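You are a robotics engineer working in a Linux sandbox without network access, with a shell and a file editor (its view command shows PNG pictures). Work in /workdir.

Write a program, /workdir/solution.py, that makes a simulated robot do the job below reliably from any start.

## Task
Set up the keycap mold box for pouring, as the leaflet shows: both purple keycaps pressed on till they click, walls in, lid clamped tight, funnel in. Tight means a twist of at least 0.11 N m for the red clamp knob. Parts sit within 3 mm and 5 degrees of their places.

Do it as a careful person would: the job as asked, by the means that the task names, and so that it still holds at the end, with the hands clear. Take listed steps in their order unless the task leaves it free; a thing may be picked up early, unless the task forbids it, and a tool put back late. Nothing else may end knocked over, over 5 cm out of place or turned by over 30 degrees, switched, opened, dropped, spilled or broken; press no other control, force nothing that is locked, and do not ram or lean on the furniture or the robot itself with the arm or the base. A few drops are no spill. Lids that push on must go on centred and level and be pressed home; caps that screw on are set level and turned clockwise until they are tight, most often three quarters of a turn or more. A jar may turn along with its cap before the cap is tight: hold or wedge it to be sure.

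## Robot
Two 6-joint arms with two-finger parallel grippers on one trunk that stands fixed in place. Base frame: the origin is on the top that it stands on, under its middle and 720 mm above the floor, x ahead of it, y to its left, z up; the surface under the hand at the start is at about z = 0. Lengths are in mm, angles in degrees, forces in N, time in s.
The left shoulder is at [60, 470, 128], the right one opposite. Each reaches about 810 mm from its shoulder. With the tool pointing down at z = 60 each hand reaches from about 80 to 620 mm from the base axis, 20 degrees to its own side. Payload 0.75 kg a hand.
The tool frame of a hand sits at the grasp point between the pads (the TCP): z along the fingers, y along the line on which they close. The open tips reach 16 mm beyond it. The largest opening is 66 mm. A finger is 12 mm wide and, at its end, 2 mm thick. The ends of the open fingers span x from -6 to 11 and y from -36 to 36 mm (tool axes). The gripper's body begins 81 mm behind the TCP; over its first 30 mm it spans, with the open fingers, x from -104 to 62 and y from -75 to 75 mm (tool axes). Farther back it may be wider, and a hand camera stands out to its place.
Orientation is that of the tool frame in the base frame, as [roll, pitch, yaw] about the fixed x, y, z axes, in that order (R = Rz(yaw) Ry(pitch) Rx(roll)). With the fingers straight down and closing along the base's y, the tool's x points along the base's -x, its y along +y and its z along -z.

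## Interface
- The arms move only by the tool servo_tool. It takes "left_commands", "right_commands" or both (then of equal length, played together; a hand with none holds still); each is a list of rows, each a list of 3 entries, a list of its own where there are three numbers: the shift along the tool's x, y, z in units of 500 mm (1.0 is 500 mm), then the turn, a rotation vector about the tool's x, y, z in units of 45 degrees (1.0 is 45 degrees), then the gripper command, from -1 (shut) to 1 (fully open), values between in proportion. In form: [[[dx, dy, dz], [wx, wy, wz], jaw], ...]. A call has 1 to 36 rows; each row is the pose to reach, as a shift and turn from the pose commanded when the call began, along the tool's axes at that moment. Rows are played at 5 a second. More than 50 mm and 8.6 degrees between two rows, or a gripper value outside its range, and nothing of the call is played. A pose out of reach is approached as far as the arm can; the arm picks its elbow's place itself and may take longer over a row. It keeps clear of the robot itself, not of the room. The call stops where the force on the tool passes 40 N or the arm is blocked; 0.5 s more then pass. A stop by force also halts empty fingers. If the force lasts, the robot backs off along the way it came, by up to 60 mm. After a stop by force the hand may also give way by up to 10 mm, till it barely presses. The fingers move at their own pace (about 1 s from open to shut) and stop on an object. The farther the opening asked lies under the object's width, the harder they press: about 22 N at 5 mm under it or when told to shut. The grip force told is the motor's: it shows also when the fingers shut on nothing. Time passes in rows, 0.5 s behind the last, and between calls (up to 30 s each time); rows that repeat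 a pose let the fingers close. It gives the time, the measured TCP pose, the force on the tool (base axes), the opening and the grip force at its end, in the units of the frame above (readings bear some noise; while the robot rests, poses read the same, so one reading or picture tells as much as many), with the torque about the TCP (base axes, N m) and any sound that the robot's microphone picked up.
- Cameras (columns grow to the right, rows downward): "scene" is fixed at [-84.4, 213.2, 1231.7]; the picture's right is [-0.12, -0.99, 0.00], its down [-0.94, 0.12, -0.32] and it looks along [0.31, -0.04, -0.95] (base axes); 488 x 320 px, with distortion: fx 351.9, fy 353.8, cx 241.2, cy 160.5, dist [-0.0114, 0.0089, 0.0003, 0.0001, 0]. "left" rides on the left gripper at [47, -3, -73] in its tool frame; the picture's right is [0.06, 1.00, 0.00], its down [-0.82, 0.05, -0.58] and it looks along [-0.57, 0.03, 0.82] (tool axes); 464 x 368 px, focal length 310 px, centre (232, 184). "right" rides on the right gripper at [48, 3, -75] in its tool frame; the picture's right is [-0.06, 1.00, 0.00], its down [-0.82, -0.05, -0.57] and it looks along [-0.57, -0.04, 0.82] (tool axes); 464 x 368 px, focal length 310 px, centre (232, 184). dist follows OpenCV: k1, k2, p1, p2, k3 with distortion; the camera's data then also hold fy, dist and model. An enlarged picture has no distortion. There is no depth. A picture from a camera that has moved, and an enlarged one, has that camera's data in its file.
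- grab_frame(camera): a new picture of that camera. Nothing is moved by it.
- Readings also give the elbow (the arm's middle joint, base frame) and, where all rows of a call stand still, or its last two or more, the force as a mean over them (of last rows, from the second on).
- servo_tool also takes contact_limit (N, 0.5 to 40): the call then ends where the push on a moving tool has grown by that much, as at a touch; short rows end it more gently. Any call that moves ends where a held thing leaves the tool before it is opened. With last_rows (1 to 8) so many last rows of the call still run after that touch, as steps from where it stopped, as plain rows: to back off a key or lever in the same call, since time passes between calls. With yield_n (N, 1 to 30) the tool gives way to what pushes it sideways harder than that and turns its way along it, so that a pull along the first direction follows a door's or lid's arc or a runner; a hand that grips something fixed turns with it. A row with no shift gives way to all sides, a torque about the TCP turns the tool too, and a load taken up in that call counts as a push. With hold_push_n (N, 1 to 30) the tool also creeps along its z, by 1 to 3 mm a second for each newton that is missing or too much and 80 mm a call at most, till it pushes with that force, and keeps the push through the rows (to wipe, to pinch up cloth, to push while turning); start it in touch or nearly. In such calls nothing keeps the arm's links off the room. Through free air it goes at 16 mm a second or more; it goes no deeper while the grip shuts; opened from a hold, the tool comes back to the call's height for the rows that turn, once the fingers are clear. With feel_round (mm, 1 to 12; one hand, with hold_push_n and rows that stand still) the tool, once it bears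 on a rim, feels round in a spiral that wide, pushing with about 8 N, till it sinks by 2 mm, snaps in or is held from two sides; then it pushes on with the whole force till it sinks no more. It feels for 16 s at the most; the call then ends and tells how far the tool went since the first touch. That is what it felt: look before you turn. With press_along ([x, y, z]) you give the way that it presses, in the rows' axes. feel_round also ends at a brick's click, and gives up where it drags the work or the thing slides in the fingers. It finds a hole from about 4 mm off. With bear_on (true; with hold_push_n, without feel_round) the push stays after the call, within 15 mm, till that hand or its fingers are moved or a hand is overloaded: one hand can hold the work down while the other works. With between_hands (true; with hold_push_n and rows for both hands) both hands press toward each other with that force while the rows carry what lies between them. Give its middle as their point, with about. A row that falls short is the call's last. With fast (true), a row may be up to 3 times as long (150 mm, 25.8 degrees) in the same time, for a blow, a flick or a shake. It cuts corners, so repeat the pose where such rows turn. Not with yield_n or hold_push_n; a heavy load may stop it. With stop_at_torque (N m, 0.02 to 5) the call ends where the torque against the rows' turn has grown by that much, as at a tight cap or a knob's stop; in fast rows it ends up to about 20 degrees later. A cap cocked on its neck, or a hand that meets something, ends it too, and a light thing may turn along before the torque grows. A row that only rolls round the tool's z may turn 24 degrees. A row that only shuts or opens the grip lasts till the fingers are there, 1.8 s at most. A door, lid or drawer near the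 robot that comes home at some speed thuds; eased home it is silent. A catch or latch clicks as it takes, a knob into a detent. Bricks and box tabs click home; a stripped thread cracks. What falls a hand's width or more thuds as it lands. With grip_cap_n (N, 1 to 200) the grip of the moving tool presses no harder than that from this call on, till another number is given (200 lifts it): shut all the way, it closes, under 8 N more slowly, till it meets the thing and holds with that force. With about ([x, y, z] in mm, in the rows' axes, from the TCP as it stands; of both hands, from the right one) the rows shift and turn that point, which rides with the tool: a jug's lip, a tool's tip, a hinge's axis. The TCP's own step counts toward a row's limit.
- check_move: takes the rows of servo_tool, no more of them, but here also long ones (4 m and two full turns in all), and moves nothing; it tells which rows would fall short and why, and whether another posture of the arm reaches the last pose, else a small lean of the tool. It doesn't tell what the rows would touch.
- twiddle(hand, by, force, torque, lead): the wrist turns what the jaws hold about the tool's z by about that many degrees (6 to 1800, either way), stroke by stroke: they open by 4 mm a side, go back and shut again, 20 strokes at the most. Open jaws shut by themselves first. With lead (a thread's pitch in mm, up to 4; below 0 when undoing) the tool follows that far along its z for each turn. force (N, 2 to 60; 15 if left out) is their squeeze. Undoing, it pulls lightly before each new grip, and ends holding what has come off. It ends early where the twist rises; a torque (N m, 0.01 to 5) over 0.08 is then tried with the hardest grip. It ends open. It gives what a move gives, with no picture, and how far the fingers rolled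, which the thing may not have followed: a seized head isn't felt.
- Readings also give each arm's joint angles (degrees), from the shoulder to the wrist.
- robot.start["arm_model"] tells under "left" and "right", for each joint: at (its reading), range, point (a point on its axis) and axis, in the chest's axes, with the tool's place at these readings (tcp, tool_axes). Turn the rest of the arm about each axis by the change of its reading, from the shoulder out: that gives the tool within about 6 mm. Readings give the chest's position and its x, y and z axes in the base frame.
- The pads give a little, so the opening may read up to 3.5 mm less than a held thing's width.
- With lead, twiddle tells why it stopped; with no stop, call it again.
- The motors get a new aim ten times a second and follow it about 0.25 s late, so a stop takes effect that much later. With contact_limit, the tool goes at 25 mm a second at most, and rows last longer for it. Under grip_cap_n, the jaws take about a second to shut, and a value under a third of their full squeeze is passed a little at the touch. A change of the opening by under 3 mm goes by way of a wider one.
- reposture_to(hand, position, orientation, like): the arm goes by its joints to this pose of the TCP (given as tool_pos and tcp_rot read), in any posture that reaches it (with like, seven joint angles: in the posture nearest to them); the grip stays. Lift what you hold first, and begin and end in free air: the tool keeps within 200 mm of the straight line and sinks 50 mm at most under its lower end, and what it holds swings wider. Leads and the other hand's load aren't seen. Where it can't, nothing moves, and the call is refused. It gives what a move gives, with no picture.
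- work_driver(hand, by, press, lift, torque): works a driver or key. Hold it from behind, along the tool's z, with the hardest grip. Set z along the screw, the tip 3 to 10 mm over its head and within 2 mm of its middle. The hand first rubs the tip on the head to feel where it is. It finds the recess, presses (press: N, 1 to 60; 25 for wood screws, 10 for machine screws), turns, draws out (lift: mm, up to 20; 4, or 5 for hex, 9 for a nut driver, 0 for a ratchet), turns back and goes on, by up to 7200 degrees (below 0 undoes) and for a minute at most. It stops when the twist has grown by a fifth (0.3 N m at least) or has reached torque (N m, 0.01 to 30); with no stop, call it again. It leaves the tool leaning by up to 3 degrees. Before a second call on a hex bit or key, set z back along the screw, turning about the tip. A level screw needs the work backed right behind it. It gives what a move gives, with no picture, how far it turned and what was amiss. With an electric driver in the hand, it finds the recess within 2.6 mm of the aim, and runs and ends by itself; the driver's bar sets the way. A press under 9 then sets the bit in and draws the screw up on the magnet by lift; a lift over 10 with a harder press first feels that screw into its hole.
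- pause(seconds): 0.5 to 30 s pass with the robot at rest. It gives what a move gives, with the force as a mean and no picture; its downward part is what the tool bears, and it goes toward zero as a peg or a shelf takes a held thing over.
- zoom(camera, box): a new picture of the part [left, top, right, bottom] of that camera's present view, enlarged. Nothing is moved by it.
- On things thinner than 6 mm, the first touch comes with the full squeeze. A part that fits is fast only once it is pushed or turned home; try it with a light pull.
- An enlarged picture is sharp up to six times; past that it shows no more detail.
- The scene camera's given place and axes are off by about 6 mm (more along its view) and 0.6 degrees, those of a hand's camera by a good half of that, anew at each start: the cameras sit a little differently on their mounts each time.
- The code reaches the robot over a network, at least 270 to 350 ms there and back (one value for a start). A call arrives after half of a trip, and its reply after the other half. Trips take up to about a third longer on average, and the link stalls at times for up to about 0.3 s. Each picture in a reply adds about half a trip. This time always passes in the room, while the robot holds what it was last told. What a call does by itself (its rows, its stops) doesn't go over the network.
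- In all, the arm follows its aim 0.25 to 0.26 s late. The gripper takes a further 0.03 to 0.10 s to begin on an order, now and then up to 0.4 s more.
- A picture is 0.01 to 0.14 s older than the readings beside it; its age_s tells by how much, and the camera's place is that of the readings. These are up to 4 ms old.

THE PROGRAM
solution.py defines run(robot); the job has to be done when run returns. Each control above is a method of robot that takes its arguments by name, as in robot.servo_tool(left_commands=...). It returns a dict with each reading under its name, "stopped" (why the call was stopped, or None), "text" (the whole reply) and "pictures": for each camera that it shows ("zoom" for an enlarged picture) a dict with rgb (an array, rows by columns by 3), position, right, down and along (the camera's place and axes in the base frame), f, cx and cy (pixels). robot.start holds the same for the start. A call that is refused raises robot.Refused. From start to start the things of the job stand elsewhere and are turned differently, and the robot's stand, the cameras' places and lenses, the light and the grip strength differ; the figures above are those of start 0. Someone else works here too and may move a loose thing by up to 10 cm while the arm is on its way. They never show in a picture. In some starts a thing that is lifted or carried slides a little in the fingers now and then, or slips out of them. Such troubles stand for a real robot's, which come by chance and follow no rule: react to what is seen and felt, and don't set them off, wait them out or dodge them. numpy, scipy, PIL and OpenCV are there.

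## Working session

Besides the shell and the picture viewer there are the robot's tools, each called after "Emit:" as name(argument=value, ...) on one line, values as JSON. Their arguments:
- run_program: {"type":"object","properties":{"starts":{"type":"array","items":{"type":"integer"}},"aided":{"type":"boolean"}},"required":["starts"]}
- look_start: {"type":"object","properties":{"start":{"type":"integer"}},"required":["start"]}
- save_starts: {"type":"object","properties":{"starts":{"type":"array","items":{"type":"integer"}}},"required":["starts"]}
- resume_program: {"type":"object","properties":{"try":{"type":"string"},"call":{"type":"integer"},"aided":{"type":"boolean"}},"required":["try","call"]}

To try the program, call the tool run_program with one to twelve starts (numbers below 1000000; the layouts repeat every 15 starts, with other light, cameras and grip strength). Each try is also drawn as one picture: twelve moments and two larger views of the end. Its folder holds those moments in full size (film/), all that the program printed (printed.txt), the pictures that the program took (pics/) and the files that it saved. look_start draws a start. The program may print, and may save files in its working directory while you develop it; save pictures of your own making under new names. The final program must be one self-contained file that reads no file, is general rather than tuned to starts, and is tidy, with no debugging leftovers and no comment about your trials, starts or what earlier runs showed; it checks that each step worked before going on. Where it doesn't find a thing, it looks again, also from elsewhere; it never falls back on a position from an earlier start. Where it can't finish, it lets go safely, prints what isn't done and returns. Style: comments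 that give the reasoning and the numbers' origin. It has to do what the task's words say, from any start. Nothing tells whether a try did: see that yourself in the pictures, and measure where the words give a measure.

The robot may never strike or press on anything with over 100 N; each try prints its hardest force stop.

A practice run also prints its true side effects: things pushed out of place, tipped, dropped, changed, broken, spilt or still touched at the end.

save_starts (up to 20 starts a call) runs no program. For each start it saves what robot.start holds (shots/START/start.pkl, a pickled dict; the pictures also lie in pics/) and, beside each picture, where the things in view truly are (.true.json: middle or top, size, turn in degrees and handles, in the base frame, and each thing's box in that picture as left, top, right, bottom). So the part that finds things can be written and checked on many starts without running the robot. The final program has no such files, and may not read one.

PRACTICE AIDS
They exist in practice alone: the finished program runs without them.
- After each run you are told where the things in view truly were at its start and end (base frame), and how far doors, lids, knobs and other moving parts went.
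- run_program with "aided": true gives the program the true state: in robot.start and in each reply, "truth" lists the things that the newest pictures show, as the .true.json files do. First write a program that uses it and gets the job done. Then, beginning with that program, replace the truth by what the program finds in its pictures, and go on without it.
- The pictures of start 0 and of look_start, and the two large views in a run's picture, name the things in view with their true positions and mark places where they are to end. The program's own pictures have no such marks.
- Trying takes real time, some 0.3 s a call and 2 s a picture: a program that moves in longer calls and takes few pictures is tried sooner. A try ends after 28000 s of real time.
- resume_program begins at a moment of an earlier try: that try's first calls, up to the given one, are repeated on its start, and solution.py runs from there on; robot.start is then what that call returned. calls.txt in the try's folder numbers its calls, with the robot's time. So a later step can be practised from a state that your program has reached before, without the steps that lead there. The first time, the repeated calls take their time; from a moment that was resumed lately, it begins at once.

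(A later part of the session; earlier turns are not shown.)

```bash
cd /workdir/dev; cat p5_chain.py p6_arm.py p7_bench.py
```

```text
# ======================================================================================
# The arms
# ======================================================================================

# Waist, shoulder, elbow, forearm roll, wrist bend and wrist roll; the third reading is no joint.
JOINTS = [0, 1, 3, 4, 5, 6]
# Planned poses keep about 10 degrees from the joints' stops, and away from a straight elbow or
# wrist, where a small move of the tool needs a large one of the joints.
LOWEST = np.array([-160, -90, 28, -95, 20, -163])
HIGHEST = np.array([160, 64, 168, 95, 116, 163])


class Chain:
    """The geometry of one arm. With all joints at zero it points up, the elbow kinked forward."""

    def __init__(self, model, chest):
        _, self.shoulder, elbow, _, wrist, _ = np.array(model["point"])[JOINTS] + chest
        self.upper, self.fore = norm(elbow - self.shoulder), norm(wrist - elbow)
        self.hand = norm(np.array(model["tcp"]) + chest - wrist)
        self.kink = model["at"][3] - angle(elbow - self.shoulder, wrist - elbow)

    def forward(self, q):
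        return (shift(*self.shoulder) @ turn(EZ, -q[0]) @ turn(EY, q[1] + self.kink) @ shift(z=self.upper)
                @ turn(EY, q[2] - self.kink) @ shift(z=self.fore)
                @ turn(EZ, -q[3]) @ turn(EY, q[4]) @ turn(EZ, -q[5]) @ shift(z=self.hand))

    def inverse(self, T):
        """The joint angles for a tool pose, elbow up. Out of reach, the arm is stretched toward it."""
        wrist = T[:3, 3] - self.hand * T[:3, 2] - self.shoulder
        cosine = (wrist @ wrist - self.upper ** 2 - self.fore ** 2) / (2 * self.upper * self.fore)
        bend = np.arccos(np.clip(cosine, -1, 1))
        slope = (np.arctan2(norm(wrist[:2]), wrist[2])
                 - np.arctan2(self.fore * np.sin(bend), self.upper + self.fore * np.cos(bend)))
        M = (turn(EY, -np.degrees(slope + bend)) @ turn(EZ, -heading(wrist)) @ T)[:3, :3]
        return np.array([-heading(wrist), np.degrees(slope) - self.kink, np.degrees(bend) + self.kink,
                         -heading(M[:2, 2]), angle(M[:, 2], EZ), -heading((-M[2, 0], M[2, 1]))])


# A joint rests short of its aim: by its sag under the arm's weight, and by its slack against its
# last motion, from friction. Degrees, from comparing aims with readings after free moves; the
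# shoulder's figures hold at 400 mm of reach and grow with it.
SAG = np.array([0.0, -0.95, -0.42, 0.0, 0.0, 0.05])
SLACK = np.array([0.18, 0.66, 0.42, 0.18, 0.24, 0.2])


class Arm:
    """One arm and its camera. Poses are true ones: the readings with the joints' offsets added."""

    def __init__(self, robot, side):
        self.robot, self.side = robot, side
        self.chain = Chain(robot.start["arm_model"][side], robot.start["chest position"])
        self.offsets = np.zeros(6)
        self.read(robot.start)
        self.aim = self.joints + self.lag(self.joints)      # what the motors are believed to have been told last
        self.goal = self.pose               # where that aim was meant to bring the tool
        self.jaw = OPEN
        self.load = None                    # the part in the fingers, with its pose in the tool's frame
        self.sounds = []                    # what the microphone has picked up
        self.given_mount = inv(self.pose) @ given_camera(robot.start["pictures"][side])
        self.mount = self.given_mount
        self.frame = Picture(robot.start["pictures"][side], np.eye(4))

    def read(self, reply):
        rotation = Rotation.from_euler("xyz", reply[self.side + "_tcp_rot"], degrees=True).as_matrix()
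        self.joints = self.chain.inverse(pose(rotation, reply[self.side + "_tool_pos"]))
        self.opening = reply[self.side + "_gripper_width"]
        self.reply = reply

    @property
    def pose(self):
        return self.chain.forward(self.joints + self.offsets)

    def solve(self, T):
        return self.chain.inverse(T) - self.offsets

    def room(self, T):
        """How many degrees the joints have to spare at a pose; below zero it is out of reach."""
        q = self.solve(T)
        return min((q - LOWEST).min(), (HIGHEST - q).min())

    def play(self, aims, **options):
        """Send joint aims as rows, within the rows' limits. Tells whether all were played."""
        poses = [self.chain.forward(self.aim)]
        for aim in aims:
            poses += line(poses[-1], self.chain.forward(aim), 48, 8.2)
        for first in range(0, len(poses) - 1, 36):
            if not self.send([inv(poses[first]) @ T for T in poses[first + 1:first + 37]], **options):
                return False
        self.aim = aims[-1]
        return True

    def send(self, steps, **options):
        """Play poses, given from the one last commanded, as one call. Tells whether all were played."""
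        jaw = float(np.clip(2 * self.jaw / OPEN - 1, -1, 1))
        rows = [[(T[:3, 3] / 500).tolist(), (np.degrees(rotvec(T)) / 45).tolist(), jaw] for T in steps]
        self.read(self.robot.servo_tool(**{self.side + "_commands": rows}, **options))
        self.sounds += [line for line in self.reply["text"].splitlines() if "sound" in line or "hear" in line]
        if self.reply["stopped"]:
            note("STOP", self.reply["stopped"])
            self.aim, self.goal = self.joints + self.lag(self.joints), self.pose
        return not self.reply["stopped"]

    def roll(self, degrees, rate, **options):
        """Turn the wrist alone, clockwise seen from behind, by `rate` degrees a row."""
        while abs(degrees) > 0.1:
            part = np.clip(degrees, -min(170, 35 * rate), min(170, 35 * rate))
            angles = np.linspace(0, part, int(np.ceil(abs(part) / rate)) + 1)[1:]
            aim = self.aim.copy()
            done = self.send([turn(EZ, a) for a in angles], **options)
            self.aim = np.r_[aim[:5], aim[5] - part if done else self.joints[5]]
            self.goal = self.pose
            if not done:
                return False
            degrees -= part
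        return True

    def lag(self, q, way=0):
        """How far past q to aim for the joints to come to q, moving this way (each from -1 to 1)."""
        reach = self.chain.upper * np.sin(np.radians(q[1] + self.chain.kink)) + self.chain.fore * np.sin(np.radians(q[1] + q[2]))
        return (SAG + SLACK * way) * np.array([1, max(reach, 200) / 400, 1, 1, 1, 1])

    def follow(self, path, rest=1):
        """Go through joint positions in free air, aiming past each by what the joints fall short."""
        ways = np.clip(np.diff([self.joints] + list(path), axis=0) / 0.2, -1, 1)
        aims = [q + self.lag(q, way) for q, way in zip(path, ways)]
        done = self.play(aims + aims[-1:] * rest)
        # The robot doesn't tell its aim, but in free air that lies within the slack of the reading.
        self.aim = np.clip(self.aim, *(self.joints + self.lag(self.joints, way) for way in (-1, 1)))
        self.goal = self.pose
        return done

    def move(self, T, step=30.0):
        """Go straight to a pose in free air, `step` mm a row."""
        return self.follow([self.solve(P) for P in line(self.pose, T, step)])

    def approach(self, T, back):
        """Come to a pose exactly, from `back` (a vector) before it.

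        Friction makes small reversals unpredictable, so every joint comes from one side, in ever
        shorter steps, and each step is corrected by what the one before fell short.
        """
        goal = self.solve(T)
        lead = self.solve(shift(*back) @ T) - goal
        side = np.where(np.abs(lead) > SLACK, np.sign(lead), np.where(self.joints > goal, 1, -1))
        lead = side * np.maximum(np.abs(lead), 3 * SLACK)
        if not self.move(self.chain.forward(goal + lead + self.offsets)):
            return False
        bias = self.lag(goal, -side)
        for share in (0.55, 0.27, 0.1, 0.0):
            if not self.play([goal + share * lead + bias] * 2):
                return False
            bias = bias + 0.8 * (goal + share * lead - self.joints)
        self.goal = T
        return True

    def go_on(self, *goals, step=2.0):
        """Go on from the last exact goal through others, with the same allowance for the joints' lag.

        Where something is in the way, the arm presses on it with about 1.5 N for each mm.
        """
        bias = self.aim - self.solve(self.goal)
        aims = [self.solve(P) + bias for A, B in zip((self.goal,) + goals, goals) for P in line(A, B, step)]
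        self.goal = goals[-1]
        return self.play(aims + aims[-1:])

    def hold_still(self, rows=1, **options):
        return self.play([self.aim] * rows, **options)

    def set_jaw(self, width):
        self.jaw = width
        self.hold_still(5)

    def look(self, box=None):
        """A picture from the hand's camera, or an enlarged one of a part of its view."""
        if box is None:
            data = self.robot.grab_frame(camera=self.side)["pictures"][self.side]
        else:
            data = self.robot.zoom(camera=self.side, box=[float(v) for v in box])["pictures"]["zoom"]
        # The picture carries the camera's place by the readings, so these are fresh as well.
        self.joints = self.chain.inverse(given_camera(data) @ inv(self.given_mount))
        picture = Picture(data, self.pose @ self.mount)
        picture.blockers = [(hand_shape(round(min(self.opening, OPEN))), self.pose)]
        return picture

    def look_at(self, points, margin=20):
        """A picture enlarged so far that these points just fill it, four times at the most."""
        pixels = np.clip(self.frame.project(apply(inv(self.pose @ self.mount), points)), 0, self.frame.size)
        low, high = pixels.min(0) - margin, pixels.max(0) + margin
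        half = self.frame.size * np.clip(np.max((high - low) / self.frame.size), 0.25, 1) / 2
        middle = np.clip((low + high) / 2, half, self.frame.size - half)
        return self.look(np.r_[middle - half, middle + half] if half[0] < 0.45 * self.frame.size[0] else None)

    def find_mount(self, data):
        """Find where the camera truly sits on the hand, from a picture of the open fingers."""
        picture = Picture(data, self.given_mount)
        starts = [shift(*(self.given_mount[:3, 2] * depth + EY * across)) for depth in (-10, 0, 10) for across in (-3, 3)]
        best = max((fit(hand_shape(OPEN), start, picture, 6, spread=(6, 6, 10, 1, 1, 1)) for start in starts),
                   key=lambda found: found.score)
        self.mount = inv(best.pose) @ self.given_mount
        return best.score > 0.8
# ======================================================================================
# The bench: what stands where, and moving the arms clear of it
# ======================================================================================

WORK_AREA = np.array([[-20, -420], [600, 640]])     # the table top between the arms, as far as they reach
CLEAR_HEIGHT = 90.0                                 # above the studs and above everything that lies about


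class Trouble(Exception):
    """A step went wrong; the text says how."""


class Thing:
    def __init__(self, shape, T, kind=None, score=1.0):
        self.shape, self.pose, self.kind, self.score = shape, T, kind, score

    @property
    def solid(self):
        return self.shape, self.pose

    @property
    def middle(self):
        return apply(self.pose, self.kind.middle if self.kind else (0, 0, 20))

    @property
    def corners(self):
        return apply(self.pose, self.shape.corners)


def in_work_area(point):
    return bool(np.all((point[:2] > WORK_AREA[0]) & (point[:2] < WORK_AREA[1])))


def scene_picture(robot):
    """The scene camera's view of the work area, put together from tiles enlarged three times."""
    whole = robot.grab_frame(camera="scene")["pictures"]["scene"]
    coarse = Picture(whole)
    outline = coarse.project([(x, y, z) for x in WORK_AREA[:, 0] for y in WORK_AREA[:, 1] for z in (0, 100)]
                             + [(520, 500, 270)])
    low, high = np.clip([outline.min(0), outline.max(0)], 0, coarse.size - 1).astype(int)
    tile, size = coarse.size / 3, tuple(int(n) for n in 3 * (high - low))
    centre = 3 * (np.array([whole["cx"], whole["cy"]]) - low)
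    plain = cv2.resize(coarse.rgb[low[1]:high[1], low[0]:high[0]], size).astype(np.float32)
    canvas = plain.copy()
    counts = np.ceil((high - low) / tile - 0.05).astype(int)
    for corner in itertools.product(*(np.linspace(low[a], max(high[a] - tile[a], low[a]), counts[a]) for a in (0, 1))):
        corner = np.minimum(corner, coarse.size - tile)
        part = robot.zoom(camera="scene", box=np.r_[corner, corner + tile].tolist())["pictures"]["zoom"]
        ratio = 3 * whole["f"] / part["f"]
        warp = np.c_[ratio * np.eye(2), centre - 0.5 - ratio * (np.array([part["cx"], part["cy"]]) - 0.5)]
        image = cv2.warpAffine(part["rgb"][:, :, :3], warp, size, flags=cv2.INTER_CUBIC, borderMode=cv2.BORDER_REPLICATE)
        covered = cv2.dilate(cv2.warpAffine(np.ones(part["rgb"].shape[:2], np.uint8), warp, size), np.ones((7, 7))) > 0
        # Each tile has its own exposure; the plain picture gives a common one.
        canvas[covered] = image[covered] * np.median((plain[covered].sum(1) + 1) / (image[covered].sum(1) + 1.0))
    return Picture(dict(whole, rgb=np.clip(canvas, 0, 255).astype(np.uint8), f=3 * whole["f"], cx=centre[0], cy=centre[1]))


class Bench:
    def __init__(self, robot):
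        self.robot = robot
        self.arms = [Arm(robot, side) for side in ("left", "right")]
        self.trunk = Thing(trunk_shape(), np.eye(4))
        self.leaflet = self.board = self.mold = None        # the mold is the base with all that is on it
        self.loose = []
        self.fitted = []                    # (kind, place) of the parts on the mold
        self.mirages = []                   # (kind, point) where the scene camera saw a part that wasn't there
        self.scene_error = np.eye(4)

    # ---------------------------------------------------------------- room to move

    def things(self, without=None):
        return [thing for thing in [self.trunk, self.leaflet, self.board, self.mold] + self.loose
                if thing is not None and thing is not without]

    def clearance(self, T, opening, without=None, load=None):
        """How far (up to 40 mm) the hand at a pose, with what it carries, is from everything."""
        near = apply(T, finger_points(round(opening)))
        if load is not None:
            near = np.vstack([near, apply(T, load.corners)])
        body = apply(T, BODY_POINTS)
        gap = min(near[:, 2].min(), body[:, 2].min() - 2, 40)
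        for thing in self.things(without):
            back = inv(thing.pose)
            # The body's points are 15 mm apart, and the leaflet's place is known only roughly.
            spare = 15 if thing is self.leaflet else 0
            gap = min(gap, thing.shape.distance(apply(back, near), 40 + spare) - spare,
                      thing.shape.distance(apply(back, body), 46 + spare) - 6 - spare)
        return gap

    def inside_board(self, points):
        """How far points are inside the board's outline; below zero they are over the table."""
        return np.min(BOARD_HALF - np.abs(apply(inv(self.board.pose), points)[..., :2]), axis=-1)

    def height(self, thing):
        """How far a thing seems to float above the table or the board."""
        corners = thing.corners
        points = np.vstack([a + (corners - a) * share for a in corners[:8] for share in np.linspace(0.1, 1, 10)])
        return (points[:, 2] - BOARD_TOP * (self.inside_board(points) > 0)).min() - thing.shape.corners[:, 2].min()

    def travel(self, arm, T):
        """Bring the hand to a pose above the things, lifting the arm on the way as far as it needs."""
        start, goal = arm.joints, arm.solve(T)
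        count = int(np.ceil(max(np.abs(goal - start).max() / 7, apart(arm.pose, T)[0] / 36, 1)))
        best = None
        for lift in (0, 4, 8, 14, 22, 32):
            raised = np.array([0, -lift, 0, 0, lift * (max(start[4], goal[4]) + lift < 120), 0])
            steps = int(np.ceil(lift / 4))
            path = [*np.linspace(start, start + raised, steps + 1), *np.linspace(start + raised, goal + raised, count + 1)[1:],
                    *np.linspace(goal + raised, goal, steps + 1)[1:]]
            poses = [arm.chain.forward(q + arm.offsets) for q in path]
            gaps = [min(self.clearance(P, arm.jaw, load=arm.load), P[2, 3] - 60) for P in poses]
            margin = min(gaps) - min(gaps[0] - 2, gaps[-1] - 2, 20)
            if best is None or margin > best[0]:
                best = margin, path
            if margin > 0:
                break
        if best[0] < 0: note("tight travel", best[0])
        if not arm.follow(best[1][1:]) or apart(arm.pose, T)[0] > 25:
            raise Trouble(f"the {arm.side} arm didn't get where it was sent ({arm.reply['stopped']})")

    def park(self, arm):
        """Draw the arm in over its own side, out of the other's way and of the scene camera's view."""
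        out = np.sign(arm.chain.shoulder[1])
        T = shift(*arm.chain.shoulder[:2], 300) @ turn(EZ, 55 * out) @ shift(x=190) @ turn(EY, 180)
        if apart(arm.pose, T)[0] > 30:
            self.travel(arm, T)

    def use(self, arm):
        """Make room for an arm by parking the other."""
        for other in self.arms:
            if other is not arm:
                self.park(other)

    def viewpoints(self, arm, target, distance):
        """Poses, clear of everything, in which the hand's camera has a point just above the fingertips."""
        sight = arm.mount[:3, :3] @ arm.frame.ray((arm.frame.centre[0], 95))
        poses = []
        for yaw, (pitch, roll) in itertools.product(range(0, 360, 30), ((0, 0), (-22, 12), (-22, -12), (18, 0), (-35, 0))):
            T = turn(EZ, yaw) @ turn(EY, 180 + pitch) @ turn(EX, roll)
            T = shift(*(target - apply(T, arm.mount[:3, 3] + distance * sight))) @ T
            if arm.room(T) > 2 and T[2, 3] > CLEAR_HEIGHT + TIP_Z and self.clearance(T, OPEN, load=arm.load) > 25:
                poses.append(T)
        return poses

    # ---------------------------------------------------------------- finding things

    def overview(self):
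        """The scene camera's picture, with both arms out of the way."""
        for arm in self.arms:
            self.park(arm)
        picture = scene_picture(self.robot)
        picture.camera = self.scene_error @ picture.camera
        return picture

    def survey(self):
        """Find what the scene camera shows. Its place is only roughly known, so all is 20 mm off at worst."""
        picture = self.overview()
        facing = turn(EZ, -90)      # the leaflet and the board stand so that the robot can read them
        self.leaflet = self.seek(leaflet_shape(), picture, shift(520, 450, 0) @ facing, (130, 230), range(-24, 25, 3), 8)
        self.board = self.seek(board_shape(), picture, shift(290, 100, 0) @ facing, (130, 230), range(-18, 19, 2), 8)
        self.board.pose = shift(*self.board.pose[:2, 3]) @ turn(EZ, heading(self.board.pose[:3, 0]))
        self.mold = self.seek(base_shape(), picture, shift(240, 80, 5), (220, 280), range(0, 180, 6), 6)
        for kind in KINDS:
            self.notice(kind, picture)
        show(picture, [t.solid for t in self.things()[1:]], "scene")

    @staticmethod
    def seek(shape, picture, *where):
        found = search(shape, picture, *where)
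        return Thing(shape, found.pose, score=found.score)

    def notice(self, kind, picture, least=0.12):
        """Enter the loose parts of one kind that a picture shows, and return them."""
        def allowed(point):
            # The leaflet has pictures of the parts, and parts that are in their places are not loose.
            frames = [inv(self.mold.pose @ place) for other, place in self.fitted if other is kind]
            return (in_work_area(point) and picture.shows(point, -1e4, [self.leaflet.solid])[0]
                    and not any(kind.shape.hides(apply(F, [point]), apply(F, picture.eye), 4)[0] for F in frames))

        if kind is LID:     # it is as white as the table, so only its edges tell
            fits = [search(kind.shape, picture, shift(280, 60, 12), (220, 360), range(0, 180, 5), 6)]
            fits = [found for found in fits if found.score > 0.5]
        else:
            fits = spot(kind, picture, [self.mold.solid], allowed=allowed)
        seen = [Thing(kind.shape, found.pose, kind, found.score) for found in fits if found.score > least]
        self.loose = [old for old in self.loose if old.kind is not kind
                      or all(norm(old.middle - new.middle) > 28 for new in seen)] + seen
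        return seen

    def settle(self, thing, picture, reach):
        """Refine a loose part's pose. A picture tells depth and tilt poorly, so resting level is preferred."""
        kind, options = thing.kind, dict(paint=thing.kind.paint, others=[self.mold.solid])
        best = fit(kind.shape, thing.pose, picture, reach, (6, 6, 6, 12, 12, 12), **options)
        merit = best.score - 0.1
        note("  free", round(best.score, 2), best.count, d6(best.pose, thing.pose), "tilt", tilt(best.pose), "z", best.pose[2, 3])
        inside = self.inside_board(thing.middle)
        attitude, pixel = kind.levelled(best.pose), picture.project(apply(best.pose, kind.middle))
        for level in [0] * int(inside < 10) + [BOARD_TOP] * int(inside > -10) + [RAIL_TOP] * int(kind is LID):
            found = fit(kind.shape, on_ray(kind, attitude, picture, pixel, level), picture, reach, (6, 6, 0.4, 0.2, 0.2, 8), **options)
            note("  level", level, round(found.score, 2), d6(found.pose, thing.pose), "z", found.pose[2, 3])
            if found.score > merit:
                best, merit = found, found.score
        thing.pose, thing.score = best.pose, best.score

    def locate(self, thing, picture, span, others=()):
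        """Fit the mold or the lid anew in a hand's picture, searching up to `span` mm round its place."""
        found = refit(thing.shape, thing.pose, picture, 4, (4, 4, 1, 0.4, 0.4, 2), others=others)
        for reach, turns, step in ((30, range(-12, 13, 4), 3), (130, range(-90, 90, 5), 5)):
            if found.score < 0.62 and reach <= span:
                other = search(thing.shape, picture, thing.pose, (reach, reach), turns, step, others)
                found = max(found, other, key=lambda one: one.score)
        return found

    def calibrate(self, arm):
        """Find the offsets of an arm's joints from pictures of one thing, taken in very different postures."""
        self.use(arm)
        lid = [thing for thing in self.loose if thing.kind is LID]
        distance, thing, poses = max(((distance, thing, self.viewpoints(arm, thing.middle, distance))
                                      for distance in (215, 290) for thing in [self.mold] + lid),
                                     key=lambda choice: min(len(choice[2]), 24))
        joints = np.array([arm.solve(T) for T in poses]) * [1, 1, 1, 2, 2, 0.5]
        chosen = [int(np.argmin(np.abs(joints[:, 3]) + np.abs(joints[:, 5])))]
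        while len(chosen) < min(6, len(poses)):
            chosen.append(int(np.argmax(np.linalg.norm(joints[:, None] - joints[chosen], axis=2).min(1))))
        views, before = [], thing.pose
        for index in chosen[:1] + sorted(chosen[1:], key=lambda i: joints[i, 5]):
            self.travel(arm, poses[index])
            picture = arm.look_at(thing.corners, 70 if len(views) < 2 else 12)
            found = fit(thing.shape, self.locate(thing, picture, 130).pose, picture, 2)
            if found.score > 0.55:
                # No picture is trusted to better than 0.3 mm and 0.2 degrees.
                spread = np.linalg.inv(found.weight) + np.diag(np.r_[[0.3] * 3, np.radians([0.2] * 3)] ** 2)
                views.append((arm.joints, inv(arm.pose) @ found.pose, np.linalg.cholesky(np.linalg.inv(spread)).T))
                thing.pose = found.pose
                misfit = self.solve_offsets(arm, thing, views)
        note("calibrated", arm.side, distance, thing is self.mold, len(poses), len(views), misfit, arm.offsets, thing.pose[:3, 3], tilt(thing.pose))
        if len(views) < 4 or misfit > 2:
            raise Trouble(f"the {arm.side} arm's pictures don't agree")
        return thing, shift(*(thing.pose - before)[:2, 3])

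    def solve_offsets(self, arm, thing, views):
        """The offsets with which all views show the thing at one place, resting where it should."""
        usual = np.array([0.5, 0.6, 0.6, 1.0, 1.0, 3.0])      # degrees, from the task's 2 to 6 at the fingers
        guess = thing.pose
        level = guess[2, 3] - self.height(thing) + (RAIL_TOP - BOARD_TOP) * (thing.kind is LID)

        def misses(x):
            T = nudge(guess, x[6:])
            parts = [root @ difference(arm.chain.forward(q + x[:6]) @ seen, T) for q, seen, root in views]
            return np.concatenate(parts + [x[:6] / usual, [(T[2, 3] - level) / 0.7]])

        result = least_squares(misses, np.r_[arm.offsets, np.zeros(6)], x_scale=[1] * 9 + [0.01] * 3)
        arm.offsets, thing.pose = result.x[:6], nudge(guess, result.x[6:])
        return float(np.sqrt(np.mean(result.fun ** 2)))

    def get_ready(self):
        """Calibrate the cameras and the arms, and find the things."""
        for arm in self.arms:
            if not arm.find_mount(self.robot.start["pictures"][arm.side]):
                note("mount doubtful", arm.side)
        self.survey()
        # What the first arm finds of one thing's place tells the scene camera's error for all.
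        gauge, self.scene_error = self.calibrate(self.arms[1])
        for thing in self.things(gauge)[1:]:
            thing.pose = self.scene_error @ thing.pose
        self.calibrate(self.arms[0])
```

```bash
cd /workdir/dev; cat p8_job.py p9_job.py rec.py
```

```text
# ======================================================================================
# Planning how a part gets to its place
# ======================================================================================

# A plan's station is where the part is set down to be taken anew, or None if it goes straight in.
Plan = collections.namedtuple("Plan", "cost arm grasp pick opening station")


def above(T, low):
    """T raised so far that `low`, the height of its load's lowest point, clears everything."""
    return shift(z=max(CLEAR_HEIGHT - low, 25)) @ T


def drawn_back(T):
    """The tool drawn back along its fingers till their tips clear everything."""
    return T @ shift(z=-np.clip((CLEAR_HEIGHT + TIP_Z - T[2, 3]) / max(-T[2, 2], 0.6), 50, 110))


def strain(arm, poses):
    """What it costs an arm to take these poses: nothing with joints to spare, no end out of reach."""
    room = np.inf
    for T in poses:
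        room = min(room, arm.room(T))
        if room < 0:
            return np.inf
    return max(12 - room, 0) / 6 + abs(arm.solve(poses[0])[5]) / 300


class Planner(Bench):
    def pick_options(self, arm, thing, grasp, without):
        """The cheapest way for an arm to take a thing in one grasp: cost, tool pose, opening."""
        options = []
        for twin in thing.kind.twins:
            T = thing.pose @ twin @ grasp.pose
            if tilt(T) > 124 and abs(T[2, 1]) < 0.55:       # fingers at most 56 degrees from straight down, jaws about level
                cost = strain(arm, [T, drawn_back(T), shift(z=60) @ T]) + abs(T[2, 1]) * 6
                if cost < np.inf:
                    options.append((cost + np.abs(arm.solve(T) - arm.joints)[3:].max() / 200, T))
        best = np.inf, None, None
        raised = shift(z=np.clip(-self.height(thing), 0, 5)) if options else None
        for (cost, T), spare in itertools.product(sorted(options, key=lambda option: option[0]), (7, 4)):
            cost, opening = cost + (7 - spare) / 2, min(grasp.width + 2 * spare, OPEN)
            if cost < best[0] and all(self.clearance(raised @ T @ shift(z=-back), opening, without) > 1.2 for back in (0, 8, 30, 80)):
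                cost += max(6 - self.clearance(shift(z=4) @ raised @ T, opening, without), 0) / 2
                if cost < best[0]:
                    best = cost, T, opening
        return best

    def place_options(self, arm, kind, held, width, target, without=None):
        """The cheapest way to bring a held part (its pose in the tool's frame) to a target: cost, twin."""
        best = np.inf, None
        for twin in kind.twins:
            T = target @ twin @ inv(held)
            high = above(T, target[2, 3])
            cost = strain(arm, [T, high, shift(z=kind.entry + 25) @ T])
            if cost < best[0] and min(self.clearance(P, width + 4, without) for P in (T, high)) > 0.4:
                cost += max(4 - self.clearance(shift(z=3) @ T, width + 4, without), 0) / 2
                if cost < best[0]:
                    best = cost, twin
        return best

    def stations(self, thing):
        """Poses in which a part may be set down: on free spots near it, near the mold and between the arms."""
        kind, spots = thing.kind, []
        for x, y in itertools.product(range(120, 520, 20), range(-260, 440, 20)):
            inside = self.inside_board((x, y, 0))
            point = np.array([x, y, BOARD_TOP * (inside > 0)])
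            room = min(other.shape.distance(apply(inv(other.pose), [point + 8.5 * EZ]) , 200) for other in self.things(thing)
                       if other is not self.board)
            spots.append((min(room, abs(inside) + 10) - kind.radius, point))
        free = [point for room, point in spots if room > min(45, max(spot[0] for spot in spots) - 10)]
        points = {tuple(min(free, key=lambda point: norm(point - near))) for near in (thing.middle, self.mold.middle, (280, 0, 0))}
        return [Thing(kind.shape, kind.resting(attitude, np.array(point)), kind)
                for point in points for rest in kind.rests for attitude in kind.attitudes(rest, 30)]

    def plan(self, thing, place):
        """The first step of the cheapest way to bring a part to its place, or None."""
        kind, target = thing.kind, self.mold.pose @ place
        holds = list(itertools.product(self.arms, sorted(kind.grasps, key=lambda grasp: grasp.cost)))

        @functools.lru_cache(maxsize=None)
        def finish(index):
            arm, grasp = holds[index]
            return self.place_options(arm, kind, inv(grasp.pose), grasp.width, target, thing)[0] if grasp.direct else np.inf

        def cheapest(onward):
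            best = Plan(np.inf, *[None] * 5)
            for index, (arm, grasp) in enumerate(holds):
                if grasp.cost < best.cost and onward(index)[0] + grasp.cost < best.cost:
                    cost, T, opening = self.pick_options(arm, thing, grasp, thing)
                    cost += grasp.cost + onward(index)[0]
                    if cost < best.cost:
                        best = Plan(cost, arm, grasp, T, opening, onward(index)[1])
            return best if best.arm else None

        best = cheapest(lambda index: (finish(index), None))
        if best is None:
            # Work back from the place: what it costs to go on from each station, and from each hold.
            stations = self.stations(thing)
            links = np.array([[self.pick_options(arm, station, grasp, thing)[0] for arm, grasp in holds] for station in stations])
            onward = [(finish(index), None) for index in range(len(holds))]
            for _ in range(4):
                leave = (links + [cost + grasp.cost for (cost, _), (_, grasp) in zip(onward, holds)]).min(1)
                through = links + leave[:, None] + 10
                onward = [min(old, (column.min(), stations[column.argmin()]), key=lambda way: way[0])
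                          for old, column in zip(onward, through.T)]
            best = cheapest(onward.__getitem__)
        return best
# ======================================================================================
# The job
# ======================================================================================


class Job(Planner):
    # ---------------------------------------------------------------- taking a part

    def find(self, kind):
        """A loose part of this kind; if none is known, look for one."""
        def known():
            return [thing for thing in self.loose if thing.kind is kind]

        if not known():
            self.notice(kind, self.overview())
        if not known():
            raise Trouble(f"no {kind.name} is to be seen")
        return max(known(), key=lambda thing: thing.score)

    def look_for(self, arm, thing):
        """Find a part anew from above it. Someone may have moved it."""
        kind, picture = thing.kind, arm.look()
        self.board.pose = fit(self.board.shape, self.board.pose, picture, 5, (2, 2, 0.1, 0.05, 0.05, 0.4), others=[self.mold.solid]).pose
        self.loose.remove(thing)
        if kind is LID:
            found = self.locate(thing, picture, 130)
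            seen = [Thing(kind.shape, found.pose, kind, found.score)] * (found.score > 0.55)
            self.loose += seen
        else:
            seen = self.notice(kind, picture, 0.25)
        if not seen:
            show(picture, [self.board.solid], f"no {kind.name}")
            raise Trouble(f"the {kind.name} isn't where it was")
        thing = min(seen, key=lambda one: norm(one.middle - thing.middle))
        self.settle(thing, picture, 3)
        show(picture, [one.solid for one in seen] + [self.board.solid], f"{kind.name} {[round(one.score, 2) for one in seen]}")
        return thing

    def pick(self, thing, place):
        """Take a part up, in a grasp that brings it to its place or on its way there."""
        kind = thing.kind
        plan = self.plan(thing, place)
        for _ in range(4):
            if plan is None:
                raise Trouble(f"no grasp takes the {kind.name} to its place")
            arm = plan.arm
            self.use(arm)
            arm.jaw = OPEN
            self.travel(arm, drawn_back(plan.pick))
            before, thing = thing, self.look_for(arm, thing)
            plan = self.plan(thing, place)
            if plan and plan.arm is arm and norm(thing.middle - before.middle) < 30:
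                break
        else:
            raise Trouble(f"the {kind.name} doesn't stay in one place")
        arm.jaw = plan.opening
        self.travel(arm, drawn_back(plan.pick))
        arm.move(plan.pick @ shift(z=-32))
        arm.hold_still(2)
        picture = arm.look_at(thing.corners, 30)
        self.settle(thing, picture, 4)
        show(picture, [thing.solid], f"close {thing.score:.2f}")
        T = min((thing.pose @ twin @ plan.grasp.pose for twin in kind.twins), key=lambda T: apart(T, plan.pick)[1])
        note("pick", kind.name, arm.side, round(plan.cost, 1), "lean", 180 - tilt(T), "tilt", tilt(thing.pose), "height", self.height(thing), d6(T, plan.pick), "station", plan.station is not None)
        truth(thing, arm)
        if thing.score < 0.45 or apart(T, plan.pick)[0] > 10:
            raise Trouble(f"the {kind.name} isn't where it was")
        if not arm.approach(T, -22 * T[:3, 2]):
            raise Trouble(f"the fingers met something on their way to the {kind.name}")
        held = inv(arm.pose) @ thing.pose @ (inv(thing.pose) @ T @ inv(plan.grasp.pose))
        note("  at", d6(arm.pose, T))
        arm.set_jaw(0)
        self.loose.remove(thing)
        # The fingers centre the part between them.
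        held[1, 3] = inv(plan.grasp.pose)[1, 3]
        arm.load, arm.grasp = Thing(kind.shape, held, kind), plan.grasp
        note("  grip", arm.opening, arm.reply[arm.side + "_grip_force"], d6(arm.pose, T))
        self.check_grip(arm)
        arm.move(shift(z=14) @ T, 5)
        arm.move(shift(z=60) @ T, 15)
        self.check_grip(arm)
        picture = arm.look_at(apply(arm.pose, arm.load.corners))
        if self.see_load(arm, picture) < 0.4:
            raise Trouble(f"the {kind.name} isn't in the fingers as it should be")
        show(picture, [(kind.shape, arm.pose @ arm.load.pose)], "held")
        return plan

    @staticmethod
    def check_grip(arm):
        # The pads give, so the opening reads up to 3.5 mm less than the part's width.
        if not -3.6 < arm.opening - arm.grasp.width < 2:
            raise Trouble(f"the fingers don't hold the {arm.load.kind.name}")

    @staticmethod
    def see_load(arm, picture):
        """Find how the part sits in the fingers, where it may have slid."""
        load = arm.load
        found = refit(load.shape, load.pose, picture.seen_from(arm.pose), 3, (1, 0.5, 1, 1, 1, 1), paint=load.kind.paint)
        note("  in hand", round(found.score, 2), found.count, d6(found.pose, load.pose))
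        if found.score > 0.4:
            load.pose = found.pose
        return found.score

    # ---------------------------------------------------------------- putting it in

    def see_both(self, arm):
        """Find the held part and the mold in one picture, so that the arm's errors drop out."""
        self.check_grip(arm)
        picture = arm.look()
        self.see_load(arm, picture)
        held = arm.load.shape, arm.pose @ arm.load.pose
        found = self.locate(self.mold, picture, 130, [held])
        note("  mold", round(found.score, 2), found.count, d6(found.pose, self.mold.pose))
        show(picture, [(self.mold.shape, found.pose), held], f"both {found.score:.2f}")
        if found.score < 0.55:
            raise Trouble("the mold isn't where it was")
        self.mold.pose = found.pose

    def tool_at(self, arm, place, height, x=0.0, y=0.0):
        """The tool's pose that holds the part this far from its place."""
        return self.mold.pose @ shift(x, y, height) @ place @ inv(arm.load.pose)

    def miss(self, arm, place):
        """How far the held part is beside its place, at the worst end of its foot, and how far above it."""
        kind = arm.load.kind
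        foot = kind.shape.corners[kind.shape.corners[:, 2] < 1] * (not kind.round)
        off = apply(inv(self.mold.pose) @ arm.pose @ arm.load.pose, foot) - apply(place, foot)
        return np.linalg.norm(off[:, :2], axis=1).max(), off[:, 2].mean()

    def line_up(self, arm, place):
        """Bring the held part just above where it goes in, to within the 0.7 mm that the bevels take up."""
        for _ in range(3):
            arm.approach(self.tool_at(arm, place, arm.load.kind.entry + 4), 18 * self.mold.pose[:3, 2])
            if arm.load.kind is not LID:
                self.see_both(arm)
            note("  lined up", np.array(self.miss(arm, place)))
            truth(arm.load, arm, self.mold)
            if self.miss(arm, place)[0] < 0.7:
                break

    def work_down(self, arm, place, height, slack):
        """Press the held part down to within `slack` of a height, circling wider and wider if it catches."""
        for radius in (0, 1.5, 3):
            around = np.radians(np.arange(0, 720 * (radius > 0), 45))
            arm.go_on(*[self.tool_at(arm, place, height - 4, radius * np.cos(a), radius * np.sin(a)) for a in around],
                      self.tool_at(arm, place, height - 5))
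            note("  down", height, radius, np.array(self.miss(arm, place)), arm.reply[arm.side + "_wrist_force"], arm.sounds)
            truth(arm.load, arm, self.mold)
            self.check_grip(arm)
            if self.miss(arm, place)[1] < height + slack:
                return True
        return False

    def insert(self, arm, place):
        """Bring the held part into its place."""
        kind = arm.load.kind
        twin = self.place_options(arm, kind, arm.load.pose, arm.grasp.width, self.mold.pose @ place)[1]
        if twin is None:
            raise Trouble(f"the {kind.name} can't be put in as it is held")
        place = place @ twin
        for _ in range(5):
            T = above(self.tool_at(arm, place, 0), self.mold.pose[2, 3] + place[2, 3])
            if kind is LID:     # it would hide the mold, so the look is taken from beside it
                T = max((T @ shift(y=y) for y in (65, -65)), key=lambda P: min(arm.room(P), self.clearance(P, OPEN, load=arm.load)))
            self.travel(arm, T)
            self.see_both(arm)
            self.line_up(arm, place)
            arm.sounds = []
            if kind is KEYCAP:
                self.work_down(arm, place, 0, 1.5)
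                for depth in (8, 12, 16, 20):
                    if not arm.sounds:
                        arm.go_on(self.tool_at(arm, place, -depth))
                        note("  press", depth, np.array(self.miss(arm, place)), arm.reply[arm.side + "_wrist_force"], arm.sounds)
                        truth(arm.load, arm, self.mold)
                if arm.sounds or self.miss(arm, place)[1] < 1:
                    self.see_both(arm)
                    return
            elif self.work_down(arm, place, kind.entry - 5, 2.5) and self.work_down(arm, place, kind.seat - 1, 2.5):
                self.see_both(arm)
                note("  in", np.array(self.miss(arm, place)))
                if self.miss(arm, place)[1] < kind.seat + 2:
                    return
            arm.move(self.tool_at(arm, place, kind.entry + 15), 5)
        raise Trouble(f"the {kind.name} doesn't go in")

    def let_go(self, arm):
        """Ease the press, open the fingers a little and draw them back."""
        arm.go_on(shift(z=-0.5) @ arm.pose, step=4)
        arm.load = None
        arm.set_jaw(min(arm.grasp.width + 8, OPEN))

    def withdraw(self, arm):
        T = arm.pose
        arm.move(T @ shift(z=-15), 5)
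        arm.move(drawn_back(T), 15)

    def put_down(self, arm, station):
        """Set the held part down on a free spot."""
        kind = arm.load.kind
        T = self.pick_options(arm, station, arm.grasp, None)[1]
        T = T @ inv(arm.grasp.pose) @ inv(arm.load.pose)
        self.travel(arm, above(T, station.pose[2, 3]))
        arm.approach(shift(z=2) @ T, 18 * EZ)
        arm.go_on(shift(z=-2) @ T, step=1)
        self.check_grip(arm)
        self.loose.append(station)
        self.let_go(arm)
        self.withdraw(arm)

    def tighten(self, arm, place):
        grasp = grasps((-TIP_X, 0, 7), 25.5, (3,), (0,))[0].pose
        tools = [self.mold.pose @ shift(z=KNOB.seat) @ place @ twin @ grasp for twin in KNOB.twins]
        T = min(tools, key=lambda T: apart(T, arm.pose)[1])
        arm.set_jaw(36)
        arm.approach(T, 15 * EZ)
        turned = 0
        for stroke in range(10):
            arm.roll(arm.joints[5] - 160, 23)
            arm.go_on(shift(z=-0.9 * (stroke > 0)) @ arm.pose)
            arm.set_jaw(0)
            note("  stroke", stroke, arm.opening, arm.reply[arm.side + "_torque"]); truth(Thing(KNOB.shape, inv(grasp), KNOB), arm, self.mold)
            start = arm.joints[5]
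            done = arm.roll(320, 10, stop_at_torque=0.15)
            turned += start - arm.joints[5]
            note("  turned", turned, arm.reply[arm.side + "_torque"], arm.sounds); truth(Thing(KNOB.shape, inv(grasp), KNOB), arm, self.mold)
            if not done:
                break
            arm.set_jaw(36)
        for k in range(10):
            if arm.joints[5] > -168:
                arm.roll(3, 3); arm.hold_still(2)
                note("  more", arm.aim[5], arm.joints[5], arm.reply[arm.side + "_torque"], arm.sounds); truth(Thing(KNOB.shape, inv(grasp), KNOB), arm, self.mold)
        arm.roll(arm.aim[5] - arm.joints[5], 5)
        arm.set_jaw(36)

    def inspect(self, arm, kind, place):
        """Whether a part is seen to sit in its place."""
        arm.set_jaw(OPEN)
        picture = arm.look()
        found = self.locate(self.mold, picture, 30, [(kind.shape, self.mold.pose @ place)])
        if found.score > 0.55:
            self.mold.pose = found.pose
        part = fit(kind.shape, place, picture.seen_from(self.mold.pose), 4, (0.5, 0.5, 4, 1, 1, 1), kind.paint, [(self.mold.shape, np.eye(4))])
        note("  after", round(found.score, 2), round(part.score, 2), part.count, d6(part.pose, place))
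        show(picture, [self.mold.solid, (kind.shape, self.mold.pose @ part.pose)], "after")
        return part.score > 0.5 and apart(part.pose, place)[0] < 2.5

    def recover(self):
        for arm in self.arms:
            if arm.load is not None:
                arm.load = None
                arm.set_jaw(OPEN)
            if arm.pose[2, 3] < 100:
                self.withdraw(arm)

    def install(self, kind, place):
        for _ in range(4):
            try:
                plan = self.pick(self.find(kind), place)
                arm = plan.arm
                if plan.station is not None:
                    self.put_down(arm, plan.station)
                    continue
                self.insert(arm, place)
                self.let_go(arm)
                if kind is KNOB:
                    self.tighten(arm, place)
                self.withdraw(arm)
                good = self.inspect(arm, kind, place)
                print(kind.name, good, end="; ")
                self.mold.shape.add(kind.shape, place)
                self.fitted.append((kind, place))
                return
            except Trouble as trouble:
                print("!", trouble, end="; ")
                note("TROUBLE", trouble)
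                dump(self)
                self.recover()


def work(robot):
    job = Job(robot)
    job.get_ready()
    for kind in KINDS:
        for place in kind.places:
            note("=====", kind.name)
            job.install(kind, place)
    job.overview()


import pickle, time, os
LOG = []
class Rec:
    """development recorder"""
    def __init__(s, robot): s._r = robot; s.start = robot.start; s.Refused = robot.Refused; s.truth = {}; s.note(robot.start); s.n = 0
    def note(s, r):
        for a in (r.get('truth') or []): s.truth[(a['name'], a.get('id', tuple(np.round(a['centre'], -1))))] = a
    def __getattr__(s, name):
        f = getattr(s._r, name)
        def call(**kw):
            r = f(**kw); s.n += 1; s.last = r
            LOG.append(dict(n=s.n, call=name, kw={k: v for k, v in kw.items() if 'commands' not in k}, r={k: v for k, v in r.items() if k != 'pictures'}))
            return r
        return call
def keep(name, obj): pickle.dump(obj, open(name + '.pkl', 'wb'))
def pic_data(p): return dict(rgb=p.rgb, f=p.f, cx=p.centre[0] + .5, cy=p.centre[1] + .5, position=p.eye, right=p.camera[:3, 0], down=p.camera[:3, 1], along=p.camera[:3, 2])
np.set_printoptions(precision=2, suppress=True, linewidth=200)
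def tool_at(x, y, z, yaw=0, lean=0): return shift(x, y, z) @ turn(EZ, yaw) @ turn(EY, 180 + lean)
def d6(A, B): return difference(A, B) * [1, 1, 1, 57.3, 57.3, 57.3]
NOTES = []
ROBOT = []
def note(*a):
    with open('notes.txt', 'a') as f: print(ROBOT[0].n if ROBOT else '', *[round(float(x), 2) if isinstance(x, float) else x for x in a], file=f)
SHOWN = []
def show(picture, items, text=''):
    k = len(SHOWN); SHOWN.append(1); im = cv2.resize(picture.rgb, None, fx=1.5, fy=1.5, interpolation=cv2.INTER_CUBIC)
    for j, (shape, T) in enumerate(items):
        pl, px, ac, to, rim, _ = visible_edges(shape, T, picture, [it for i, it in enumerate(items) if i != j])
        for p in px[::2]: cv2.circle(im, tuple(np.round(((p + 0.5) * 1.5 - 0.5) * 16).astype(int)), 13, [(0, 255, 0), (255, 255, 0), (255, 0, 255), (0, 255, 255)][j % 4], -1, cv2.LINE_AA, 4)
    cv2.putText(im, f'{k} {text}', (4, im.shape[0] - 8), 0, .6, (255, 255, 255), 2)
    cv2.imwrite(f'v{k:03d}.jpg', im[:, :, ::-1]); note(f'v{k:03d}', text)
    keep(f'v{k:03d}', dict(pic=pic_data(picture), items=[T for s, T in items], tool=picture.blockers[0][1] if picture.blockers else None, opening=2 * abs(picture.blockers[0][0].edges[0, 1]) if picture.blockers else None, text=text))

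NAMES = {'keycap': 'keycap', 'long wall': 'long mold', 'short wall': 'short mold', 'lid': 'mold lid', 'knob': 'knob', 'funnel': 'funnel'}
def truth(thing, arm, mold=None):
    tr = ROBOT[0].last.get('truth')
    if not tr: return
    mid = thing.middle if mold is None else apply(arm.pose, thing.middle)
    c = [a for a in tr if NAMES[thing.kind.name] in a['name']]
    if not c: return
    a = min(c, key=lambda a: norm(mid - a['centre'])); b = [b for b in tr if 'box base' in b['name']]
    if mold is None or not b: return note('    TRUE', a['centre'], a['yaw'], a['tilt'], 'est-true', mid - a['centre'])
    b = b[0]; rel = apply(turn(EZ, -b['yaw']), np.array(a['centre']) - b['centre']) + [0, 0, 33]
    note('    TRUE rel', rel, 'yaw', a['yaw'] - b['yaw'], 'tilt', a['tilt'], 'base', b['centre'], b['yaw'], b['tilt'], 'est rel', apply(inv(mold.pose), mid))
DUMPS = []
def dump(J):
    DUMPS.append(1)
    keep(f'state{len(DUMPS)}', dict(arms=[dict(offsets=a.offsets, mount=a.mount, joints=a.joints) for a in J.arms], leaflet=J.leaflet.pose, board=J.board.pose, mold=J.mold.pose,
        loose=[(t.kind.name, t.pose, t.score) for t in J.loose], fitted=[(k.name, p) for k, p in J.fitted]))
def run(robot):
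    robot = Rec(robot); ROBOT.append(robot)
    try: work(robot)
    finally: keep('log', LOG)
```

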